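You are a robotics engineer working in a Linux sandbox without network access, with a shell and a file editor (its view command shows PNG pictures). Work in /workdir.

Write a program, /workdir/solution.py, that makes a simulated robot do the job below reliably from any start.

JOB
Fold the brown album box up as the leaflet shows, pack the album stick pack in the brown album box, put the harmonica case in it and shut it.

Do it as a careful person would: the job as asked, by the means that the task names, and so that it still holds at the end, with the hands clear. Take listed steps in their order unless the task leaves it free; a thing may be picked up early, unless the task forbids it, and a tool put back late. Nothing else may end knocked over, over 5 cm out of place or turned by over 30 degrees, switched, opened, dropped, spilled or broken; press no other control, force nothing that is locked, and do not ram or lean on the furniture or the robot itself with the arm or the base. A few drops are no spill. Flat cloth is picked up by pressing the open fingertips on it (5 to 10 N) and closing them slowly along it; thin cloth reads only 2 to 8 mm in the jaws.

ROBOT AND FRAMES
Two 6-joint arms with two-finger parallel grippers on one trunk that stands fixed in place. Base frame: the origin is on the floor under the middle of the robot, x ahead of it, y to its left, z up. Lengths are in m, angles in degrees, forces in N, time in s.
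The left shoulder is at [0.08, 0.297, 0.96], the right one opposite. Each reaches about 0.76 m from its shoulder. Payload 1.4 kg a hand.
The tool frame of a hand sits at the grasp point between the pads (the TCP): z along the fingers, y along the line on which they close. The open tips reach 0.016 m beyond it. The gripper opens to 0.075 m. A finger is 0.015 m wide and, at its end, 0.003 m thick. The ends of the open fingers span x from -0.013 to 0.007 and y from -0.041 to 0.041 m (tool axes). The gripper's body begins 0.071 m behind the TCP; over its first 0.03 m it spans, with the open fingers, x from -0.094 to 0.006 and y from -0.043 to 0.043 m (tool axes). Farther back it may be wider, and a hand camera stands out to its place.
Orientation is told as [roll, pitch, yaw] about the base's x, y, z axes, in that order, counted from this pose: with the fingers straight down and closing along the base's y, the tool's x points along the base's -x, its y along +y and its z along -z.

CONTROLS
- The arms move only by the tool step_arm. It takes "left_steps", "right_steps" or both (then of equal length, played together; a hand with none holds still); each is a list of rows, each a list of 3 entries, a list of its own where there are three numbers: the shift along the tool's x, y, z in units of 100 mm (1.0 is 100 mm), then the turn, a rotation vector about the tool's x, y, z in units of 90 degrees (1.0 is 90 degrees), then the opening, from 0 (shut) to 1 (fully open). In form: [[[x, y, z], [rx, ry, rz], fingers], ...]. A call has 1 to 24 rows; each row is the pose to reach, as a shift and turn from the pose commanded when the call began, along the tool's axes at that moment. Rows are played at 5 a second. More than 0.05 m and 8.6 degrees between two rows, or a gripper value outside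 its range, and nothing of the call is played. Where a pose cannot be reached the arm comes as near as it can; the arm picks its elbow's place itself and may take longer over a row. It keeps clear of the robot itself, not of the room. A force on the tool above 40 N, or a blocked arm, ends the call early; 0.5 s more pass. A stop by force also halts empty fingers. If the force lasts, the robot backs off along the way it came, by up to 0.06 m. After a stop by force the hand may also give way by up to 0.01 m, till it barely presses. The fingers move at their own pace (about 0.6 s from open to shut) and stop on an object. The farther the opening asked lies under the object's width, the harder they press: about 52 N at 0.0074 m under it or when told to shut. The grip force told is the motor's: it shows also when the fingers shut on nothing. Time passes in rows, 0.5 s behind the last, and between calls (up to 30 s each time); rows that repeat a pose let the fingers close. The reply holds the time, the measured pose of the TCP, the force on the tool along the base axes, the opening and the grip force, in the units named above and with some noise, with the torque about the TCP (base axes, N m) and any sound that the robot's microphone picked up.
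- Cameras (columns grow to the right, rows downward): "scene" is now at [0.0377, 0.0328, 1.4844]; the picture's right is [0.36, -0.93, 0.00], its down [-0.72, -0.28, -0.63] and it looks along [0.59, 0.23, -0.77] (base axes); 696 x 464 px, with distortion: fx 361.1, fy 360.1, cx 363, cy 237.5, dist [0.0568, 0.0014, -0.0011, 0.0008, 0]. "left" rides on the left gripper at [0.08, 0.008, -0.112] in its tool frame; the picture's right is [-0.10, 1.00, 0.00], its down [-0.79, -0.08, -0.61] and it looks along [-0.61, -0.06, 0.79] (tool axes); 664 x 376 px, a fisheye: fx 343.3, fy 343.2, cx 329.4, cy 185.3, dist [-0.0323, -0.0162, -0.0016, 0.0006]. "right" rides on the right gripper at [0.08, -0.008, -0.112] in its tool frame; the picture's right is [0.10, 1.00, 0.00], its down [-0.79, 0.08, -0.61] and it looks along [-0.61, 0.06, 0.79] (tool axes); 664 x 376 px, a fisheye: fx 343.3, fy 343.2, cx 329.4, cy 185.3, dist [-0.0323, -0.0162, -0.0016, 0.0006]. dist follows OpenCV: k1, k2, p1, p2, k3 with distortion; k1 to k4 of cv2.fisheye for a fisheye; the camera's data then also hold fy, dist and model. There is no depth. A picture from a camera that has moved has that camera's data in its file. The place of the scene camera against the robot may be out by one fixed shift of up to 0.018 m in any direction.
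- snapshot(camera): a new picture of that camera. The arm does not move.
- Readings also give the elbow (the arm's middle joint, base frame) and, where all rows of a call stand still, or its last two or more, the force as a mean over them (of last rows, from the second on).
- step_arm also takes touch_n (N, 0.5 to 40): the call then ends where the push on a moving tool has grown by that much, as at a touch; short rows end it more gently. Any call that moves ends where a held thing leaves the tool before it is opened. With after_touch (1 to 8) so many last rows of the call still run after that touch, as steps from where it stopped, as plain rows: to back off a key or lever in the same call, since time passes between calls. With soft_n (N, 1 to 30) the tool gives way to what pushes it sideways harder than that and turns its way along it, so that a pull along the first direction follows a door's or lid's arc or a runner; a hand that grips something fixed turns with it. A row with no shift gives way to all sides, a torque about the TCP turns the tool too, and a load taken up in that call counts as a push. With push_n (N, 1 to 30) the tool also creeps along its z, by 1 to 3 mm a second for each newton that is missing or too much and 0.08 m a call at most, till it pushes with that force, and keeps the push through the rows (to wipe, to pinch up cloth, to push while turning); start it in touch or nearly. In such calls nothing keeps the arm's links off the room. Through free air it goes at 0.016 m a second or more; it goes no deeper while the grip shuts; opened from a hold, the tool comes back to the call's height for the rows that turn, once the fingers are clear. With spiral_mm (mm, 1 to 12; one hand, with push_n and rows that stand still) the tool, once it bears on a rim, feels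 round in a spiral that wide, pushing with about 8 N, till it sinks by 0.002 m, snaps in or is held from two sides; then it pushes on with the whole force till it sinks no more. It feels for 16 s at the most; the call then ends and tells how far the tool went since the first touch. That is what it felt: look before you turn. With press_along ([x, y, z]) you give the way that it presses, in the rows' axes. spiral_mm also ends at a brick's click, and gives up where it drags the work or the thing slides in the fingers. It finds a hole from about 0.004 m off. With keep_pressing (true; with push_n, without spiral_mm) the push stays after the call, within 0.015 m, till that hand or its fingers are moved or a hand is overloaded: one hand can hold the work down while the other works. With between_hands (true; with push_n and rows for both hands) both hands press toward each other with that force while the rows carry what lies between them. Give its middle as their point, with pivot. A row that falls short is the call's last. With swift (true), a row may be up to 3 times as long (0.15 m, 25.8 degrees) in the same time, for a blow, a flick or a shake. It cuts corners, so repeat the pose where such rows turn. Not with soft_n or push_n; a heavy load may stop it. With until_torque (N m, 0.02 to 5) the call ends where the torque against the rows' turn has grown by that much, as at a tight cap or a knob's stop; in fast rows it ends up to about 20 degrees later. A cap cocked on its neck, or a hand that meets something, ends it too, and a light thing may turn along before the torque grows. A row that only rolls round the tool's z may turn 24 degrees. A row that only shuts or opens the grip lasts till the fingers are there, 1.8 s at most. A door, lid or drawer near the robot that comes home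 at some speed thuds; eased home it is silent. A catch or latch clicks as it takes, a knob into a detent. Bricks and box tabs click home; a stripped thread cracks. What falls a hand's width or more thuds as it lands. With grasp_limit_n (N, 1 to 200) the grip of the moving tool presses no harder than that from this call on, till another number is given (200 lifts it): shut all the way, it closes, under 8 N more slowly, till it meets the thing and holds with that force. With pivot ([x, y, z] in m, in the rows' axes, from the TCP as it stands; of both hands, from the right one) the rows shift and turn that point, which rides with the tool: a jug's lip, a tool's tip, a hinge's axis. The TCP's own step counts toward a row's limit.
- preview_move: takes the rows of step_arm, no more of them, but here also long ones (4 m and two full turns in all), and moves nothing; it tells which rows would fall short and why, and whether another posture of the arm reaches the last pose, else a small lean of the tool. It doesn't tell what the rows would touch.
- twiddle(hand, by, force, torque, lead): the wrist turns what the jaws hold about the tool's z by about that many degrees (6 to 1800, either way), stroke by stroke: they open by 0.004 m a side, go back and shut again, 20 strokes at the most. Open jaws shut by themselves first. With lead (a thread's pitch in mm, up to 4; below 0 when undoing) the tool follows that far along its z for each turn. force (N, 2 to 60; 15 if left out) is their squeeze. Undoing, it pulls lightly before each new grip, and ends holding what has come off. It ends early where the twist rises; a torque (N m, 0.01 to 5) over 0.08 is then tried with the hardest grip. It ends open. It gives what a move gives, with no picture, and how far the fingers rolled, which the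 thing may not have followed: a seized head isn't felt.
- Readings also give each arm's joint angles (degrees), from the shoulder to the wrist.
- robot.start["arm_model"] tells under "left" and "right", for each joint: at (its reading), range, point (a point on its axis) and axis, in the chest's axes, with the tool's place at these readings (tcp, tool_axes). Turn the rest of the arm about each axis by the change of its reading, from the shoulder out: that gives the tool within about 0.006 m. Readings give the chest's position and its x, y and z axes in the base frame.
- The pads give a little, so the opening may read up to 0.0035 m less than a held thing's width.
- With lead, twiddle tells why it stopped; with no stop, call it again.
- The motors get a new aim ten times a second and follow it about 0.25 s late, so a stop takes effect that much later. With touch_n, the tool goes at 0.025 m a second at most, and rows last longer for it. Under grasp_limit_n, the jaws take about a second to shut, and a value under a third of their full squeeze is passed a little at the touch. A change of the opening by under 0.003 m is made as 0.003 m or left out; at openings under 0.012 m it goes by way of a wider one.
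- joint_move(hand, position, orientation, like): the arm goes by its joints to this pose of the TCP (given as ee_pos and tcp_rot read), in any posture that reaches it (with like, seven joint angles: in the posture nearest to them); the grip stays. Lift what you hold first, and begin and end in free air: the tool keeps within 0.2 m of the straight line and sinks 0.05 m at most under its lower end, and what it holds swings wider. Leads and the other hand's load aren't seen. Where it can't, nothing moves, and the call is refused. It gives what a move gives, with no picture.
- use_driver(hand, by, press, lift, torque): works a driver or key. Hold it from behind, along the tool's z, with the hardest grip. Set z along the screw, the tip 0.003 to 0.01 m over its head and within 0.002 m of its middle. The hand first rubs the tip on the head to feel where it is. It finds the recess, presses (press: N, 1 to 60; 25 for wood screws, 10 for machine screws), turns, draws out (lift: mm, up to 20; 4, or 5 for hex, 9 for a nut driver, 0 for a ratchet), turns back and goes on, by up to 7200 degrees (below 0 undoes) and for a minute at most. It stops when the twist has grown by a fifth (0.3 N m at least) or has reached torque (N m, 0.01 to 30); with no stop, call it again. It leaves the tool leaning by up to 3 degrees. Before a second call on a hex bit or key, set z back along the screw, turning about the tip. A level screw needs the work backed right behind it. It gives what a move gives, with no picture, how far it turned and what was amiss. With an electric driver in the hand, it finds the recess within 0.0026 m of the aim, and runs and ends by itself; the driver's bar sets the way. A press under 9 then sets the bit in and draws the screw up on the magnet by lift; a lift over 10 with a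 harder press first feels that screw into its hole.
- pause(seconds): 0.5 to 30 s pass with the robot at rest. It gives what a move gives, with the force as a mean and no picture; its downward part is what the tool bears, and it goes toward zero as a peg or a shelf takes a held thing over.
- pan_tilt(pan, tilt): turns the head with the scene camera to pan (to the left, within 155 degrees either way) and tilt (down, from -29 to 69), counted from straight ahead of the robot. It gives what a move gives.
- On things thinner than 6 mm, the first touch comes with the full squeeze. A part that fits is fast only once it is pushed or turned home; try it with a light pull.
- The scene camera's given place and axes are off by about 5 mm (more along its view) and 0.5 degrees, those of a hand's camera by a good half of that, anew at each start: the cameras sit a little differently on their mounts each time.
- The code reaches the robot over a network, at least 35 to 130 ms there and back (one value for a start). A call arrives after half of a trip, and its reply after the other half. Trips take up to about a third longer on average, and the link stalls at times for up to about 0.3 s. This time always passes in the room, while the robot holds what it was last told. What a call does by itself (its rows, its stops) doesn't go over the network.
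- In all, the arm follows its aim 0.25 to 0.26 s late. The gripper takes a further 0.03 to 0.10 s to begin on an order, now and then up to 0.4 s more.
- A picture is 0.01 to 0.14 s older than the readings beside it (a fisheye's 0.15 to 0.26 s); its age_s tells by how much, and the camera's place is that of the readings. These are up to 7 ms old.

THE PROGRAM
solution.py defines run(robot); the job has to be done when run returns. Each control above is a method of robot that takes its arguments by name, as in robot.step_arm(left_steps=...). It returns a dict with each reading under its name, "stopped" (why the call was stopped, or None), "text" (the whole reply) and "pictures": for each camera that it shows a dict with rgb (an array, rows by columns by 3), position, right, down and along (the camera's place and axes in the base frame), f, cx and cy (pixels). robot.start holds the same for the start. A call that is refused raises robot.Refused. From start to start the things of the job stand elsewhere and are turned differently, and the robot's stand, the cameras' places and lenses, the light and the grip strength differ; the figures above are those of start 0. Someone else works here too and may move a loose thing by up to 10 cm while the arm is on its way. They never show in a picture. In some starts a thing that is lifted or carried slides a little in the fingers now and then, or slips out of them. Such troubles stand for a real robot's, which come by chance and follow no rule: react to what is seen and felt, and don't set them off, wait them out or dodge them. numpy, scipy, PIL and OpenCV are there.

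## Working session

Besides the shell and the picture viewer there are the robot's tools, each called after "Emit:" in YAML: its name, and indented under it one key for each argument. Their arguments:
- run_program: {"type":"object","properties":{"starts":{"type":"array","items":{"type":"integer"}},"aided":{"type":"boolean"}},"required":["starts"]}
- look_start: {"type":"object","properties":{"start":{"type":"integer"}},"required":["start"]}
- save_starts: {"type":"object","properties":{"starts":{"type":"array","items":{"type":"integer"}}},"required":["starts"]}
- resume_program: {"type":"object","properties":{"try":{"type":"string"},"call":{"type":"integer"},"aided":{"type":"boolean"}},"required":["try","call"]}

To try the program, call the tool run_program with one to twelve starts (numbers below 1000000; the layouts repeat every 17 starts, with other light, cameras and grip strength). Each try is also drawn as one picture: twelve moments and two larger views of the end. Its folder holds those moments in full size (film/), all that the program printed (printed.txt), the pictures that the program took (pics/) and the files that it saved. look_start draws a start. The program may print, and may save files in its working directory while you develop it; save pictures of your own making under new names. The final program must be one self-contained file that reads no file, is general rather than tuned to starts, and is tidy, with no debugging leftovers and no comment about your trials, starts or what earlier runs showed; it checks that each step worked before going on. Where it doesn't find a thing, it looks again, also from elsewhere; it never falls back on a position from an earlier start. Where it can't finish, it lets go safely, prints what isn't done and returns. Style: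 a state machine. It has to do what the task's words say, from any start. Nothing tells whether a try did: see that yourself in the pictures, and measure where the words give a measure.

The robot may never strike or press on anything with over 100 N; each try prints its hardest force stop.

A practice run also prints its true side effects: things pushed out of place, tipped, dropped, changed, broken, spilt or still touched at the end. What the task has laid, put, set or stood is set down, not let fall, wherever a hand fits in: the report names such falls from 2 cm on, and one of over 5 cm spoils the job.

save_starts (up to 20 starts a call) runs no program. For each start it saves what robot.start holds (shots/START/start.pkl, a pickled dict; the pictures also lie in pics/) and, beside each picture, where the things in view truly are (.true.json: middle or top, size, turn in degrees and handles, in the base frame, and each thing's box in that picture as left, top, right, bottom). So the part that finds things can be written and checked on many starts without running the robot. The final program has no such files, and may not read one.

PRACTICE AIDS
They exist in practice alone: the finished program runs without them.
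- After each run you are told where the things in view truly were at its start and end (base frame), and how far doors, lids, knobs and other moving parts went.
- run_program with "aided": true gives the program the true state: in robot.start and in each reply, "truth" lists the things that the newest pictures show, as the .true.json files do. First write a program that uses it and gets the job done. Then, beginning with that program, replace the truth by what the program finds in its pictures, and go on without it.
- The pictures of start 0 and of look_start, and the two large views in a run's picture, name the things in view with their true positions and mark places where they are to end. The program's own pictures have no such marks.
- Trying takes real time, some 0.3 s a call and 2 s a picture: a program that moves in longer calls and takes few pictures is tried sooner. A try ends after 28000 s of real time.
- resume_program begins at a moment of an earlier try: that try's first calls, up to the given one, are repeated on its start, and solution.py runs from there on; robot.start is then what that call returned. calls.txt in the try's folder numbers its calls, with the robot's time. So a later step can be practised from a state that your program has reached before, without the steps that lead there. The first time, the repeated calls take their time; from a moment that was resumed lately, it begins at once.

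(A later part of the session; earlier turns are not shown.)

Emit:
run_program:
  starts: [0,4,6,13,15]
  aided: true

```text
start 0: the program ran to its end; ended at 522 s after 249 calls; force stops 0; side effects: merch box inner is still touched; merch box right side is still touched; picture: runs/047_start0/film.png
truly, at the start (base frame, m): brown album box middle [0.436, 0.229, 0.741], turned 41.0 degrees; album stick pack middle [0.543, -0.026, 0.749], turned 178.0 degrees; brown album box inside top [0.435, 0.23, 0.743], turned 41.0 degrees; harmonica case middle [0.638, 0.041, 0.751], turned -84.0 degrees; brown album box left back ear middle [0.275, 0.23, 0.741], turned to 0.0 degrees (shut 90.0, open 0.0); brown album box back wall middle [0.366, 0.309, 0.741], turned to -0.0 degrees (shut 90.0, open 0.0); brown album box left lid wing middle [0.214, 0.316, 0.741], turned to 0.0 degrees (shut 90.0, open 0.0); brown album box left side middle [0.344, 0.15, 0.741], turned to 0.0 degrees (shut 90.0, open 0.0); brown album box lid middle [0.3, 0.386, 0.741], turned to 0.0 degrees (shut 90.0, open 0.0); brown album box right back ear middle [0.458, 0.388, 0.741], turned to 0.0 degrees (shut 90.0, open 0.0); brown album box lid flap middle [0.237, 0.459, 0.741], turned to 0.0 degrees (shut 90.0, open 0.0); brown album box left front ear middle [0.415, 0.069, 0.741], turned to -0.0 degrees (shut 90.0, open 0.0); brown album box right lid wing middle [0.382, 0.461, 0.741], turned to 0.0 degrees (shut 90.0, open 0.0); brown album box front wall middle [0.505, 0.149, 0.741], turned to -0.0 degrees (shut 90.0, open 0.0); brown album box right side middle [0.527, 0.308, 0.741], turned to 0.0 degrees (shut 90.0, open 0.0); brown album box wall top middle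 [0.524, 0.128, 0.741], turned to -0.0 degrees (shut 90.0, open 0.0)
truly, at the end (base frame, m): brown album box middle [0.398, 0.163, 0.741], turned 17.0 degrees; album stick pack middle [0.545, -0.032, 0.749], turned -175.0 degrees; brown album box inside top [0.398, 0.165, 0.743], turned 17.0 degrees; harmonica case middle [0.638, 0.041, 0.751], turned -84.0 degrees; brown album box inner wall middle [0.419, 0.093, 0.82], turned to 6.5 degrees (shut 90.0, open 0.0); brown album box right side middle [0.491, 0.191, 0.766], turned to 89.1 degrees (shut 90.0, open 0.0); brown album box wall top middle [0.421, 0.086, 0.794], turned to 8.8 degrees (shut 90.0, open 0.0); brown album box right back ear middle [0.442, 0.259, 0.766], turned to 88.8 degrees (shut 90.0, open 0.0); brown album box front wall middle [0.422, 0.085, 0.766], turned to 90.7 degrees (shut 90.0, open 0.0); brown album box left front ear middle [0.353, 0.069, 0.77], turned to 91.4 degrees (shut 90.0, open 0.0); brown album box right front ear middle [0.485, 0.109, 0.766], turned to 93.0 degrees (shut 90.0, open 0.0); brown album box back wall middle [0.368, 0.265, 0.745], turned to 8.1 degrees (shut 90.0, open 0.0); brown album box left side middle [0.303, 0.135, 0.766], turned to 81.8 degrees (shut 90.0, open 0.0); brown album box left back ear middle [0.307, 0.215, 0.77], turned to 94.2 degrees (shut 90.0, open 0.0); brown album box right lid wing middle [0.445, 0.396, 0.759], turned to 1.4 degrees (shut 90.0, open 0.0); brown album box lid middle [0.339, 0.361, 0.758], turned to -0.5 degrees (shut 90.0, open 0.0)
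truly, parts that move: brown album box left back ear turns from 90 (shut) to 0 (open) degrees: 0 at the start, -10.7 to 163 on the way, 94.2 at the end; brown album box back wall turns from 90 (shut) to 0 (open) degrees: -0 at the start, -0.8 to 24.9 on the way, 8.1 at the end; brown album box left lid wing turns from 90 (shut) to 0 (open) degrees: 0 at the start, 0 to 0.1 on the way, 0.1 at the end; brown album box left side turns from 90 (shut) to 0 (open) degrees: 0 at the start, 0 to 141.1 on the way, 81.8 at the end; brown album box lid turns from 90 (shut) to 0 (open) degrees: 0 at the start, -0.5 to 4.8 on the way, -0.5 at the end; brown album box right back ear turns from 90 (shut) to 0 (open) degrees: 0 at the start, -11.1 to 155.5 on the way, 88.8 at the end; brown album box lid flap turns from 90 (shut) to 0 (open) degrees: 0 at the start, 0 to 0 on the way, 0 at the end; brown album box left front ear turns from 90 (shut) to 0 (open) degrees: -0 at the start, -10.4 to 145.1 on the way, 91.4 at the end

start 4: the program ran to its end; ended at 496 s after 300 calls; force stops 2, the hardest at 40 N; side effects: none; picture: runs/047_start4/film.png
truly, at the start (base frame, m): brown album box middle [0.345, 0.139, 0.741], turned 53.0 degrees; album stick pack middle [0.515, -0.06, 0.749], turned 87.0 degrees; brown album box inside top [0.344, 0.14, 0.743], turned 53.0 degrees; harmonica case middle [0.607, -0.002, 0.751], turned -37.0 degrees; brown album box back wall middle [0.261, 0.204, 0.741], turned to -0.0 degrees (shut 90.0, open 0.0); brown album box right back ear middle [0.334, 0.299, 0.741], turned to 0.0 degrees (shut 90.0, open 0.0); brown album box right side middle [0.419, 0.235, 0.741], turned to 0.0 degrees (shut 90.0, open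 0.0); album box leaflet middle [0.495, 0.389, 0.873], turned -45.0 degrees; brown album box lid middle [0.18, 0.265, 0.741], turned to 0.0 degrees (shut 90.0, open 0.0); brown album box right lid wing middle [0.245, 0.355, 0.741], turned to 0.0 degrees (shut 90.0, open 0.0); brown album box front wall middle [0.429, 0.075, 0.741], turned to -0.0 degrees (shut 90.0, open 0.0); brown album box left back ear middle [0.187, 0.107, 0.741], turned to 0.0 degrees (shut 90.0, open 0.0); brown album box right front ear middle [0.504, 0.17, 0.741], turned to -0.0 degrees (shut 90.0, open 0.0); brown album box left side middle [0.271, 0.043, 0.741], turned to 0.0 degrees (shut 90.0, open 0.0); brown album box wall top middle [0.451, 0.058, 0.741], turned to -0.0 degrees (shut 90.0, open 0.0); brown album box left lid wing middle [0.11, 0.179, 0.741], turned to 0.0 degrees (shut 90.0, open 0.0)
truly, at the end (base frame, m): brown album box middle [0.341, 0.08, 0.741], turned 22.0 degrees; album stick pack middle [0.523, -0.093, 0.749], turned 105.0 degrees; brown album box inside top [0.341, 0.082, 0.743], turned 22.0 degrees; harmonica case middle [0.607, -0.002, 0.751], turned -37.0 degrees; brown album box lid flap middle [0.226, 0.361, 0.742], turned to 0.0 degrees (shut 90.0, open 0.0); album box leaflet middle [0.5, 0.392, 0.873], turned -45.0 degrees; brown album box lid middle [0.263, 0.272, 0.742], turned to -0.1 degrees (shut 90.0, open 0.0); teal band t-shirt middle [0.041, 0.775, 0.776], its own corners (two of the hem, then the upper outer ends) [[-0.018, 0.828, 0.745], [0.039, 0.783, 0.745], [0.007, 0.671, 0.745], [0.057, 0.868, 0.745]], the middle of its top edge [0.084, 0.699, 0.749], 21% lying open; brown album box right lid wing middle [0.364, 0.317, 0.742],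 turned to 0.4 degrees (shut 90.0, open 0.0); shirt basket middle [0.033, 0.771, 0.785], turned -135.0 degrees; brown album box left lid wing middle [0.159, 0.233, 0.742], turned to 0.3 degrees (shut 90.0, open 0.0)
truly, parts that move: brown album box back wall turns from 90 (shut) to 0 (open) degrees: -0 at the start, -0.3 to 0.2 on the way, 0.1 at the end; brown album box right back ear turns from 90 (shut) to 0 (open) degrees: 0 at the start, -14 to 0.2 on the way, 0.1 at the end; brown album box right side turns from 90 (shut) to 0 (open) degrees: 0 at the start, 0 to 142.7 on the way, 74 at the end; brown album box lid turns from 90 (shut) to 0 (open) degrees: 0 at the start, -0.2 to 0.2 on the way, -0.1 at the end; brown album box right lid wing turns from 90 (shut) to 0 (open) degrees: 0 at the start, 0 to 0.4 on the way, 0.4 at the end; brown album box front wall turns from 90 (shut) to 0 (open) degrees: -0 at the start, -0 to 0.4 on the way, 0.1 at the end; brown album box left back ear turns from 90 (shut) to 0 (open) degrees: 0 at the start, -18.2 to 0 on the way, -3.6 at the end; brown album box right front ear turns from 90 (shut) to 0 (open) degrees: -0 at the start, -13.8 to 0.3 on the way, 0.2 at the end
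Stopped, as there is no place for the box where the hands can work on it. Not done: turn the ears in; roll the front wall over the ears; press the front wall's tabs home; pack the items; draw an item nearer; fold the lid's wings and flap; shut the lid.

start 6: the program ran to its end; ended at 427 s after 242 calls; force stops 1, the hardest at 40 N; side effects: none; picture: runs/047_start6/film.png
truly, at the start (base frame, m): brown album box middle [0.461, 0.149, 0.741], turned -7.0 degrees; album stick pack middle [0.399, -0.164, 0.749], turned -86.0 degrees; brown album box inside top [0.461, 0.151, 0.743], turned -7.0 degrees; harmonica case middle [0.554, -0.102, 0.751], turned -162.0 degrees; brown album box left lid wing middle [0.376, 0.371, 0.741], turned to 0.0 degrees (shut 90.0, open 0.0); brown album box left back ear middle [0.353, 0.269, 0.741], turned to 0.0 degrees (shut 90.0, open 0.0); brown album box lid flap middle [0.497, 0.451, 0.741], turned to 0.0 degrees (shut 90.0, open 0.0); brown album box lid middle [0.486, 0.355, 0.741], turned to 0.0 degrees (shut 90.0, open 0.0); brown album box back wall middle [0.474, 0.255, 0.741], turned to -0.0 degrees (shut 90.0, open 0.0); brown album box left side middle [0.341, 0.164, 0.741], turned to 0.0 degrees (shut 90.0, open 0.0)
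truly, at the end (base frame, m): brown album box middle [0.453, 0.146, 0.741], turned 7.0 degrees; album stick pack middle [0.399, -0.164, 0.749], turned -86.0 degrees; brown album box inside top [0.453, 0.148, 0.743], turned 7.0 degrees; harmonica case middle [0.554, -0.102, 0.751], turned -162.0 degrees; brown album box left lid wing middle [0.318, 0.342, 0.742], turned to 0.3 degrees (shut 90.0, open 0.0); brown album box lid flap middle [0.417, 0.448, 0.742], turned to 0.0 degrees (shut 90.0, open 0.0); brown album box lid middle [0.428, 0.352, 0.741], turned to 0.0 degrees (shut 90.0, open 0.0); brown album box left back ear middle [0.342, 0.239, 0.766], turned to -0.4 degrees (shut 90.0, open 0.0)
truly, parts that move: brown album box left lid wing turns from 90 (shut) to 0 (open) degrees: 0 at the start, 0 to 0.3 on the way, 0.3 at the end; brown album box left back ear turns from 90 (shut) to 0 (open) degrees: 0 at the start, -13.6 to 0.7 on the way, -0.4 at the end; brown album box lid flap turns from 90 (shut) to 0 (open) degrees: 0 at the start, 0 to 0 on the way, 0 at the end; brown album box lid turns from 90 (shut) to 0 (open) degrees: 0 at the start, -0.2 to 0.2 on the way, 0 at the end; brown album box back wall turns from 90 (shut) to 0 (open) degrees: -0 at the start, -0.3 to 0.2 on the way, -0 at the end; brown album box left side turns from 90 (shut) to 0 (open) degrees: 0 at the start, 0 to 141.1 on the way, 83.2 at the end; brown album box left front ear turns from 90 (shut) to 0 (open) degrees: -0 at the start, -13.7 to 0.6 on the way, -0.3 at the end; brown album box front wall turns from 90 (shut) to 0 (open) degrees: -0 at the start, -0 to 0.6 on the way, 0.1 at the end
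Stopped, as there is no place for the box where the hands can work on it. Not done: fold the sides up; turn the ears in; roll the front wall over the ears; press the front wall's tabs home; pack the items; draw an item nearer; fold the lid's wings and flap; shut the lid.

start 13: the program ran to its end; ended at 366 s after 207 calls; force stops 2, the hardest at 40 N; side effects: none; picture: runs/047_start13/film.png
truly, at the start (base frame, m): brown album box middle [0.414, 0.234, 0.741], turned 37.0 degrees; album stick pack middle [0.547, 0.004, 0.749], turned 61.0 degrees; brown album box inside top [0.413, 0.235, 0.743], turned 37.0 degrees; harmonica case middle [0.652, 0.072, 0.751], turned -22.0 degrees; brown album box back wall middle [0.35, 0.318, 0.741], turned to -0.0 degrees (shut 90.0, open 0.0); brown album box left back ear middle [0.254, 0.244, 0.741], turned to 0.0 degrees (shut 90.0, open 0.0); brown album box left side middle [0.318, 0.16, 0.741], turned to 0.0 degrees (shut 90.0, open 0.0); brown album box lid middle [0.289, 0.399, 0.741], turned to 0.0 degrees (shut 90.0, open 0.0); brown album box left lid wing middle [0.199, 0.334, 0.741], turned to 0.0 degrees (shut 90.0, open 0.0); brown album box right back ear middle [0.446, 0.391, 0.741], turned to 0.0 degrees (shut 90.0, open 0.0); brown album box right side middle [0.511, 0.307, 0.741], turned to 0.0 degrees (shut 90.0, open 0.0); brown album box right lid wing middle [0.375, 0.468, 0.741], turned to 0.0 degrees (shut 90.0, open 0.0); brown album box front wall middle [0.479, 0.149, 0.741], turned to -0.0 degrees (shut 90.0, open 0.0); brown album box left front ear middle [0.383, 0.075, 0.741], turned to -0.0 degrees (shut 90.0, open 0.0); brown album box lid flap middle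 [0.23, 0.475, 0.741], turned to 0.0 degrees (shut 90.0, open 0.0); brown album box wall top middle [0.496, 0.127, 0.741], turned to -0.0 degrees (shut 90.0, open 0.0)
truly, at the end (base frame, m): brown album box middle [0.336, 0.17, 0.741], turned 31.0 degrees; album stick pack middle [0.547, 0.004, 0.749], turned 61.0 degrees; brown album box inside top [0.335, 0.172, 0.743], turned 31.0 degrees; harmonica case middle [0.652, 0.072, 0.751], turned -22.0 degrees; brown album box lid flap middle [0.18, 0.431, 0.742], turned to 0.0 degrees (shut 90.0, open 0.0); brown album box right lid wing middle [0.323, 0.408, 0.742], turned to 0.1 degrees (shut 90.0, open 0.0); brown album box lid middle [0.23, 0.348, 0.741], turned to -0.0 degrees (shut 90.0, open 0.0); brown album box right back ear middle [0.386, 0.323, 0.744], turned to 0.4 degrees (shut 90.0, open 0.0); brown album box back wall middle [0.282, 0.261, 0.741], turned to 0.0 degrees (shut 90.0, open 0.0); brown album box left back ear middle [0.197, 0.21, 0.766], turned to -0.8 degrees (shut 90.0, open 0.0); album box leaflet middle [0.568, 0.463, 0.873], turned -46.0 degrees; teal band t-shirt middle [0.112, 0.846, 0.776], its own corners (two of the hem, then the upper outer ends) [[0.053, 0.899, 0.745], [0.109, 0.853, 0.745], [0.077, 0.741, 0.745], [0.127, 0.939, 0.745]], the middle of its top edge [0.155, 0.77, 0.749], 21% lying open; shirt basket middle [0.103, 0.841, 0.785], turned -135.0 degrees
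truly, parts that move: brown album box back wall turns from 90 (shut) to 0 (open) degrees: -0 at the start, -0.1 to 0.2 on the way, 0 at the end; brown album box left back ear turns from 90 (shut) to 0 (open) degrees: 0 at the start, -15.8 to 0 on the way, -0.8 at the end; brown album box left side turns from 90 (shut) to 0 (open) degrees: 0 at the start, 0 to 143.3 on the way, 84.1 at the end; brown album box lid turns from 90 (shut) to 0 (open) degrees: 0 at the start, -0.2 to 0 on the way, -0 at the end; brown album box left lid wing turns from 90 (shut) to 0 (open) degrees: 0 at the start, 0 to 0.2 on the way, 0.2 at the end; brown album box right back ear turns from 90 (shut) to 0 (open) degrees: 0 at the start, 0 to 0.7 on the way, 0.4 at the end; brown album box right side turns from 90 (shut) to 0 (open) degrees: 0 at the start, 0 to 8.1 on the way, 6 at the end; brown album box right lid wing turns from 90 (shut) to 0 (open) degrees: 0 at the start, 0 to 0.1 on the way, 0.1 at the end
Stopped, as it did not come right in several tries. Not done: fold the sides up; turn the ears in; roll the front wall over the ears; press the front wall's tabs home; pack the items; draw an item nearer; fold the lid's wings and flap; shut the lid.

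start 15: the program ran to its end; ended at 367 s after 196 calls; force stops 1, the hardest at 40 N; side effects: none; picture: runs/047_start15/film.png
truly, at the start (base frame, m): brown album box middle [0.42, 0.071, 0.741], turned 44.0 degrees; album stick pack middle [0.562, -0.223, 0.749], turned 72.0 degrees; brown album box inside top [0.419, 0.072, 0.743], turned 44.0 degrees; harmonica case middle [0.596, -0.094, 0.751], turned 129.0 degrees; brown album box left back ear middle [0.26, 0.062, 0.741], turned to 0.0 degrees (shut 90.0, open 0.0); brown album box left lid wing middle [0.194, 0.144, 0.741], turned to 0.0 degrees (shut 90.0, open 0.0); brown album box back wall middle [0.346, 0.147, 0.741], turned to -0.0 degrees (shut 90.0, open 0.0); brown album box left side middle [0.334, -0.014, 0.741], turned to 0.0 degrees (shut 90.0, open 0.0); brown album box lid middle [0.275, 0.219, 0.741], turned to 0.0 degrees (shut 90.0, open 0.0); brown album box lid flap middle [0.208, 0.288, 0.741], turned to 0.0 degrees (shut 90.0, open 0.0); brown album box left front ear middle [0.409, -0.09, 0.741], turned to -0.0 degrees (shut 90.0, open 0.0); brown album box right back ear middle [0.433, 0.231, 0.741], turned to 0.0 degrees (shut 90.0, open 0.0); brown album box right lid wing middle [0.352, 0.299, 0.741], turned to 0.0 degrees (shut 90.0, open 0.0); brown album box front wall middle [0.495, -0.005, 0.741], turned to -0.0 degrees (shut 90.0, open 0.0); brown album box right side middle [0.507, 0.156, 0.741], turned to 0.0 degrees (shut 90.0, open 0.0); brown album box wall top middle [0.514, -0.025, 0.741], turned to -0.0 degrees (shut 90.0, open 0.0)
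truly, at the end (base frame, m): brown album box middle [0.33, 0.071, 0.742], turned 36.0 degrees; album stick pack middle [0.562, -0.223, 0.749], turned 72.0 degrees; brown album box inside top [0.329, 0.072, 0.743], turned 36.0 degrees; harmonica case middle [0.601, -0.093, 0.751], turned 122.0 degrees; shirt basket middle [0.103, 0.7, 0.785], turned -135.0 degrees; brown album box lid flap middle [0.151, 0.317, 0.742], turned to 0.0 degrees (shut 90.0, open 0.0); brown album box right lid wing middle [0.296, 0.306, 0.742], turned to 0.2 degrees (shut 90.0, open 0.0); brown album box lid middle [0.208, 0.239, 0.741], turned to 0.1 degrees (shut 90.0, open 0.0); brown album box right back ear middle [0.358, 0.222, 0.761], turned to 0.3 degrees (shut 90.0, open 0.0)
truly, parts that move: brown album box left back ear turns from 90 (shut) to 0 (open) degrees: 0 at the start, -16 to 0.1 on the way, -1.4 at the end; brown album box left lid wing turns from 90 (shut) to 0 (open) degrees: 0 at the start, 0 to 0.1 on the way, 0.1 at the end; brown album box back wall turns from 90 (shut) to 0 (open) degrees: -0 at the start, -0.4 to 0.2 on the way, -0.1 at the end; brown album box left side turns from 90 (shut) to 0 (open) degrees: 0 at the start, 0 to 142 on the way, 83.1 at the end; brown album box lid turns from 90 (shut) to 0 (open) degrees: 0 at the start, -0.2 to 0.1 on the way, 0.1 at the end; brown album box lid flap turns from 90 (shut) to 0 (open) degrees: 0 at the start, 0 to 0 on the way, 0 at the end; brown album box left front ear turns from 90 (shut) to 0 (open) degrees: -0 at the start, -16.1 to 0.3 on the way, -1.5 at the end; brown album box right back ear turns from 90 (shut) to 0 (open) degrees: 0 at the start, 0 to 0.4 on the way, 0.3 at the end
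Stopped, as it did not come right in several tries. Not done: fold the sides up; turn the ears in; roll the front wall over the ears; press the front wall's tabs home; pack the items; draw an item nearer; fold the lid's wings and flap; shut the lid.
```

```bash
cd /workdir; ls; ls dev dev/src 2>/dev/null; wc -l dev/src/*.py; ls runs | tail -20
```

```text
dev
pics
runs
shots
solution.py
start0
dev:
base0.py
base1.py
cal1.py
cal2.py
cal3.py
ck.py
dbg.py
e1.py
e2.py
e3.py
e4.py
e5.py
e6.py
embed.py
f1.py
f1t.py
f2.py
f3.py
fing.py
fl
geo.py
lay.py
lg
lib.py
maps.py
mk.sh
mock.py
mockall.sh
mont.py
o.py
old
pinch.py
r1.py
r2.py
r3.py
r4.py
r5.py
scans
src
st.py
t.py
t_col.py
t_item.py
t_scan.py
tools.py
vis.py
xp.py

dev/src:
10_geom.py
20_card.py
30_est.py
35_find.py
40_arm.py
50_strokes.py
55_strokes.py
60_plan.py
65_bench.py
70_job.py
   170 dev/src/10_geom.py
   147 dev/src/20_card.py
   286 dev/src/30_est.py
   194 dev/src/35_find.py
   197 dev/src/40_arm.py
   245 dev/src/50_strokes.py
   240 dev/src/55_strokes.py
   137 dev/src/60_plan.py
   150 dev/src/65_bench.py
   330 dev/src/70_job.py
  2096 total
032_start13
033_start13
034_start13
035_start13
036_start13
037_start13
038_start13
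039_start13
040_start13
041_start13
042_start13
043_start13
044_start13
045_start13
046_start13
047_start0
047_start13
047_start15
047_start4
047_start6
```

```bash
cd /workdir/dev; cat src/10_geom.py src/20_card.py
```

```text
import re
from functools import cached_property
from itertools import product

import cv2
import numpy as np
from scipy import ndimage
from scipy.optimize import least_squares
from scipy.sparse import csr_matrix
from scipy.sparse.csgraph import dijkstra
from scipy.spatial import cKDTree
from scipy.spatial.distance import cdist

# Lengths in the base frame are metres, those on the card are millimetres, angles are degrees.
TABLE = 0.74
EX, EY, EZ = np.eye(3)
RAD = np.pi / 180


# ---------------------------------------------------------------- rotations and cameras

def unit(v):
    v = np.asarray(v, float)
    return v / (np.linalg.norm(v, axis=-1, keepdims=True) + 1e-12)


def rot(vector):
    """Rotation matrix of a rotation vector in degrees."""
    return cv2.Rodrigues(np.asarray(vector, float) * RAD)[0]


def rotvec(R):
    """Rotation vector, in degrees, of a rotation matrix."""
    v = np.array([R[2, 1] - R[1, 2], R[0, 2] - R[2, 0], R[1, 0] - R[0, 1]]) / 2
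    sine, cosine = np.linalg.norm(v), (np.trace(R) - 1) / 2
    if cosine < -0.99:
        return cv2.Rodrigues(R)[0].ravel() / RAD
    return v * (np.arctan2(sine, cosine) / (sine + 1e-12) / RAD)


def sin(a):
    return np.sin(a * RAD)


def cos(a):
    return np.cos(a * RAD)


def polar(r, a):
    return r * np.array([cos(a), sin(a)])


def bearing(v):
    return np.arctan2(v[1], v[0]) / RAD


def wrap(a, period=360):
    return (a + period / 2) % period - period / 2


DOWN = np.diag([-1.0, 1.0, -1.0])


def from_rpy(rpy):
    return rot(EZ * rpy[2]) @ rot(EY * rpy[1]) @ rot(EX * rpy[0]) @ DOWN


def facing(heading, lean=0, roll=0):
    """Tool axes with the fingers down, leaning forward by this much, and rolled about them."""
    return rot(EZ * heading) @ rot(-EY * lean) @ rot(EZ * roll) @ DOWN


class Camera:
    """A lens at a place; the rows of `axes` are the picture's right, down and along."""

    def __init__(self, picture, place, axes, lens=(0, 0, 0)):
        self.place, self.axes = place, axes
        self.size = picture["rgb"].shape[1::-1]
        self.focal = np.array([picture["f"], picture["fy"]]) * (1 + lens[0] / 100)
        self.middle = np.array([picture["cx"] + lens[1], picture["cy"] + lens[2]])
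        self.dist = np.array(picture["dist"], float)
        self.fisheye = picture["model"] == "fisheye"

    def project(self, points):
        q = (points - self.place) @ self.axes.T
        d = self.dist
        if self.fisheye:
            r = np.hypot(q[..., 0], q[..., 1]) + 1e-12
            t = np.arctan2(r, q[..., 2])
            s = np.minimum(t * t, 2.5)
            flat = q[..., :2] * (t * (1 + s * (d[0] + s * (d[1] + s * (d[2] + s * d[3])))) / r)[..., None]
        else:
            depth = np.maximum(q[..., 2], 1e-3)
            x, y = np.clip(q[..., 0] / depth, -3, 3), np.clip(q[..., 1] / depth, -3, 3)
            s = x * x + y * y
            k = 1 + s * (d[0] + s * (d[1] + s * d[4]))
            flat = np.stack([x * k + 2 * d[2] * x * y + d[3] * (s + 2 * x * x),
                             y * k + d[2] * (s + 2 * y * y) + 2 * d[3] * x * y], -1)
        return flat * self.focal + self.middle

    def rays(self, pixels):
        flat = ((pixels - self.middle) / self.focal).reshape(-1, 1, 2)
        flat = (cv2.fisheye if self.fisheye else cv2).undistortPoints(flat, np.eye(3), self.dist)[:, 0]
        return np.c_[flat, np.ones(len(flat))] @ self.axes

    def inside(self, pixels, border=4):
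        return ((pixels > border) & (pixels < np.array(self.size) - 1 - border)).all(-1)


def sample(image, pixels):
    return ndimage.map_coordinates(image, [pixels[..., 1], pixels[..., 0]], order=1, mode="nearest")


# ---------------------------------------------------------------- the arms' geometry

ROOT = {"left": np.array([0.06, 0.3, 0.96]), "right": np.array([0.06, -0.3, 0.96])}
UPPER, FORE, FORE_BEND = 0.264, np.hypot(0.245, 0.06), np.arctan2(0.06, 0.245) / RAD
JOINT_LOW = np.array([-148, -88, 2, -88, 2, -118.0])
JOINT_HIGH = np.array([148, 118, 175, 88, 178, 118.0])
STIFFNESS = np.array([80, 80, 80, 10, 10, 10.0]) * RAD      # N m a degree
TIP_Z, TIP_THICK, FULL_OPEN = 0.016, 0.003, 0.075
TIP = np.array([0, 0, TIP_Z])
ROLL_TO_TOOL = np.array([[0, 0, 1], [0, 1, 0], [-1, 0, 0.0]])


def forward(hand, q):
    """Place and axes of the tool, and a point on and the direction of each joint's axis."""
    points, axes = np.empty((6, 3)), np.empty((6, 3))
    p, R = ROOT[hand], np.eye(3)
    links = ((0, 0, 0), (0.02, 0, 0), (0, 0, UPPER), (0.245, 0, 0.06), (0.074, 0, 0), (0, 0, 0))
    turns = ((EZ, q[0]), (EY, q[1]), (EY, q[2] - 90), (EY, q[3]), (-EZ, q[4] - 90), (EX, q[5]))
    for i, (link, (axis, angle)) in enumerate(zip(links, turns)):
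        p = p + R @ link
        R = R @ rot(axis * angle)
        points[i], axes[i] = p, R @ axis
    return p + R @ (0.1663, 0, -0.044), R @ ROLL_TO_TOOL, points, axes


def inverse(hand, p, R):
    """Joint angles for one or many tool poses, and by how many mm the arm is short of being stretched out."""
    wrist = p - 0.1663 * R[..., 2] - 0.044 * R[..., 0] - ROOT[hand]
    q1 = np.arctan2(wrist[..., 1], wrist[..., 0])
    c, s = np.cos(q1), np.sin(q1)
    ahead = [R[..., 0, k] * c + R[..., 1, k] * s for k in range(3)]
    dip = np.arctan2(-R[..., 2, 2], ahead[2])
    u = wrist[..., 0] * c + wrist[..., 1] * s - 0.074 * np.cos(dip) - 0.02
    w = wrist[..., 2] + 0.074 * np.sin(dip)
    span = np.hypot(u, w)
    bend = np.arccos(np.clip((span ** 2 - UPPER ** 2 - FORE ** 2) / (2 * UPPER * FORE), -1, 1))
    q2 = (np.arctan2(u, w) - np.arctan2(FORE * np.sin(bend), UPPER + FORE * np.cos(bend))) / RAD
    q3 = bend / RAD + FORE_BEND
    q5 = np.arccos(np.clip(R[..., 1, 2] * c - R[..., 0, 2] * s, -1, 1))
    x, y = (np.sin(dip) * ahead[k] + np.cos(dip) * R[..., 2, k] for k in range(2))
    q = np.stack([q1 / RAD, q2, q3, dip / RAD - (q2 + q3 - 90), q5 / RAD, np.arctan2(y, -x) / RAD], -1)
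    return q, (UPPER + FORE - span) * 1000


def joint_room(hand, p, R):
    """How far poses are from the arm's limits (degrees or mm, whichever is less)."""
    q, slack = inverse(hand, p, R)
    return np.minimum(np.minimum(q - JOINT_LOW, JOINT_HIGH - q).min(-1), slack)


def gravity_torque(hand, q):
    p, R, points, axes = forward(hand, q)
    middles = np.array([(points[1] + points[2]) / 2, (points[2] + points[3]) / 2, points[4],
                        points[5] + axes[5] * 0.04, p + R @ (-0.04, 0, -0.1)])
    masses = np.triu(np.tile([1.2, 1.0, 0.45, 0.4, 0.7], (6, 1)), -1)
    arms = masses @ middles - masses.sum(1)[:, None] * points
    return 9.81 * (arms[:, 0] * axes[:, 1] - arms[:, 1] * axes[:, 0])


# ---------------------------------------------------------------- the card

THICK = 3.0
HALF_X, HALF_Y, WALL = 96.6, 81.7, 49.0
SIDES = (("L", -1), ("R", 1))


def cut_pattern():
    """Each panel's parent, a point of its crease, its way out from there and its outline, flat, in mm."""
    def band(x0, y0, x1, y1):
        return [(-x0, y0), (x0, y0), (x1, y1), (-x1, y1)]

    panels = {
        "base": (None, None, None, band(HALF_X, -HALF_Y, HALF_X, HALF_Y)),
        "front": ("base", (0, -HALF_Y), (0, -1), band(98, -HALF_Y, 98, -132)),
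        "top": ("front", (0, -130.6), (0, -1), band(95, -130.6, 95, -137.1)),
        "inner": ("top", (0, -137.1), (0, -1), band(93.9, -137.1, 91.5, -186.1)),
        "back": ("base", (0, HALF_Y), (0, 1), band(HALF_X, HALF_Y, HALF_X, 131.8)),
        "lid": ("back", (0, 130.6), (0, 1), band(93.8, 130.6, 93.8, 285)),
        "flap": ("lid", (0, 283.7), (0, 1), band(88.7, 283.7, 76.5, 327)),
    }
    halves = {
        "tab": ("inner", (0, -186.1), (0, -1), [(37, -186.1), (72, -186.1), (72, -189), (37, -189)]),
        "side": ("base", (HALF_X, 0), (1, 0), [(HALF_X, -78.3), (145.8, -78.3), (145.8, 78.3), (HALF_X, 78.3)]),
        "front ear": ("side", (121, -78.3), (0, -1),
                      [(99, -78.3), (144.2, -78.3), (144.2, -118.5), (134, -139.2), (99, -139.2)]),
        "back ear": ("side", (121, 78.3), (0, 1), [(99, 78.3), (144.2, 78.3), (144.2, 115), (134.4, 135), (99, 135)]),
        "wing": ("lid", (92, 207), (1, 0), [(92, 136.3), (102, 139.4), (111.6, 146.3), (122.8, 160.6),
                                            (134.2, 182), (134.2, 262), (92, 278.9)]),
    }
    for tag, s in SIDES:
        for name, (parent, crease, out, outline) in halves.items():
            panels[f"{name} {tag}"] = (f"side {tag}" if parent == "side" else parent, (s * crease[0], crease[1]),
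                                       (s * out[0], out[1]), [(s * x, y) for x, y in outline])
    return panels


PANELS = cut_pattern()
NAMES = list(PANELS)
CREASES = [name for name in NAMES[1:] if not name.startswith("tab")]


class Card:
    """The blank as hinged slabs, with sample points along their edges."""

    def __init__(self, step=4.0):
        self.planes, rows = [], []
        for i, name in enumerate(NAMES):
            outline = np.array(PANELS[name][3], float)
            planes = [(0, 0, 1, THICK), (0, 0, -1, 0)]
            for a, b in zip(outline, np.roll(outline, -1, 0)):
                t = unit(b - a)
                m = np.array([t[1], -t[0]])
                m *= np.sign(m @ (a - outline.mean(0)))
                planes.append((*m, 0, m @ a))
                count = max(1, int(np.linalg.norm(b - a) / step))
                for k in range(count):
                    p = a + (b - a) * (k + 0.5) / count
                    rows += [(i, *p, z, *t, 0, *m, 0, 0, 0, up) for z, up in ((0, -1), (THICK / 2, 0), (THICK, 1))]
            self.planes.append(np.array(planes, float))
        rows = np.array(rows)
        self.panel = rows[:, 0].astype(int)
        self.point, self.tangent, self.outward, self.normal = np.split(rows[:, 1:], 4, axis=1)
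        self.point = self.point / 1000
        self.arris = self.normal[:, 2] != 0
        beyond = self.point + self.outward * 0.0005
        joined = [(beyond * 1000 @ planes[:, :3].T < planes[:, 3]).all(1) for planes in self.planes]
        self.cut = ~self.arris & ~np.any(joined, axis=0)

    @staticmethod
    def frames(pose, angles):
        """Rotation and offset of each panel, from the flat pattern into the base frame."""
        placed = {"base": (rot(EZ * pose[2]), np.array([pose[0] / 1000, pose[1] / 1000, TABLE]))}
        for name in NAMES[1:]:
            parent, crease, out, _ = PANELS[name]
            R, o = placed[parent]
            turn = rot(np.array([out[1], -out[0], 0]) * angles.get(name, 0.0))
            h = np.array([*crease, THICK / 2]) / 1000
            placed[name] = (R @ turn, o + R @ (h - turn @ h))
        return np.array([placed[n][0] for n in NAMES]), np.array([placed[n][1] for n in NAMES])

    @staticmethod
    def slabs(frames):
        """The corners of each panel."""
        return [np.array([(*p, z) for p in PANELS[name][3] for z in (0, THICK)]) / 1000 @ R.T + offset
                for name, R, offset in zip(NAMES, *frames)]

    def points(self, frames, which):
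        i = self.panel[which]
        return np.einsum("nij,nj->ni", frames[0][i], self.point[which]) + frames[1][i]

    def cast(self, frames, origin, rays):
        """The panel that each ray meets first (-1 for none) and how far away."""
        nearest, who = np.full(len(rays), 9.0), np.full(len(rays), -1)
        for i, planes in enumerate(self.planes):
            slope = rays @ frames[0][i] @ planes[:, :3].T
            gap = planes[:, 3] / 1000 - planes[:, :3] @ ((origin - frames[1][i]) @ frames[0][i])
            t = gap / np.where(abs(slope) < 1e-9, 1e-9, slope)
            enter, leave = np.where(slope < 0, t, -9).max(1), np.where(slope >= 0, t, 9).min(1)
            hit = (enter < leave) & (enter > 0) & (enter < nearest)
            nearest[hit], who[hit] = enter[hit], i
        return who, nearest

    def contours(self, frames, camera):
        """Samples of the outline against the background: their numbers, pixels and outward normals."""
        which = np.flatnonzero(self.arris)
        R, world = frames[0][self.panel[which]], self.points(frames, which)
        t, m, n = (np.einsum("nij,nj->ni", R, v[which]) for v in (self.tangent, self.outward, self.normal))
        view, pixels = world - camera.place, camera.project(world)
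        keep = (((view * m).sum(1) < 0) != ((view * n).sum(1) < 0)) & camera.inside(pixels)
        keep &= view @ camera.axes[2] > 0.03
        which, world, view, pixels, t, away = (a[keep] for a in (which, world, view, pixels, t, m + n))
        out = unit(np.cross(t, view))
        out *= np.sign((out * away).sum(1))[:, None]
        far = np.linalg.norm(view, axis=1)
        probes = np.vstack([view - out * 0.0004, view + out * 0.0012, view + out * far[:, None] * 0.012])
        who, depth = (a.reshape(3, -1) for a in self.cast(frames, camera.place, unit(probes)))
        normals = unit((camera.project(world + t * 0.001) - pixels)[:, ::-1] * (1, -1))
        normals *= np.sign((normals * (camera.project(world + out * 0.001) - pixels)).sum(1))[:, None]
        keep = (who[0] == self.panel[which]) & (abs(depth[0] - far) < 0.012) & (who[1:] < 0).all(0)
        return which[keep], pixels[keep], normals[keep]

    def rims(self, frames, camera, panels=None):
        """Samples of the cut faces that show their flutes: numbers, pixels and normals."""
        which = np.flatnonzero(self.cut if panels is None else self.cut & np.isin(self.panel, panels))
        R, world = frames[0][self.panel[which]], self.points(frames, which)
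        t, m = (np.einsum("nij,nj->ni", R, v[which]) for v in (self.tangent, self.outward))
        view, pixels = world - camera.place, camera.project(world)
        far = np.linalg.norm(view, axis=1)
        keep = (-(view * m).sum(1) / far ** 2 * camera.focal[0] * THICK / 1000 > 2) & camera.inside(pixels)
        keep &= (view @ camera.axes[2] > 0.03) & (self.cast(frames, camera.place, unit(view))[1] > far - 0.002)
        normals = unit((camera.project(world + t * 0.001) - pixels)[:, ::-1] * (1, -1))
        return which[keep], pixels[keep], normals[keep]


def carried_by(crease):
    """The numbers of the panels that turn with a crease."""
    panels = [crease]
    for name in NAMES:
        if PANELS[name][0] in panels:
            panels.append(name)
    return [NAMES.index(name) for name in panels]


CARD = Card()
```

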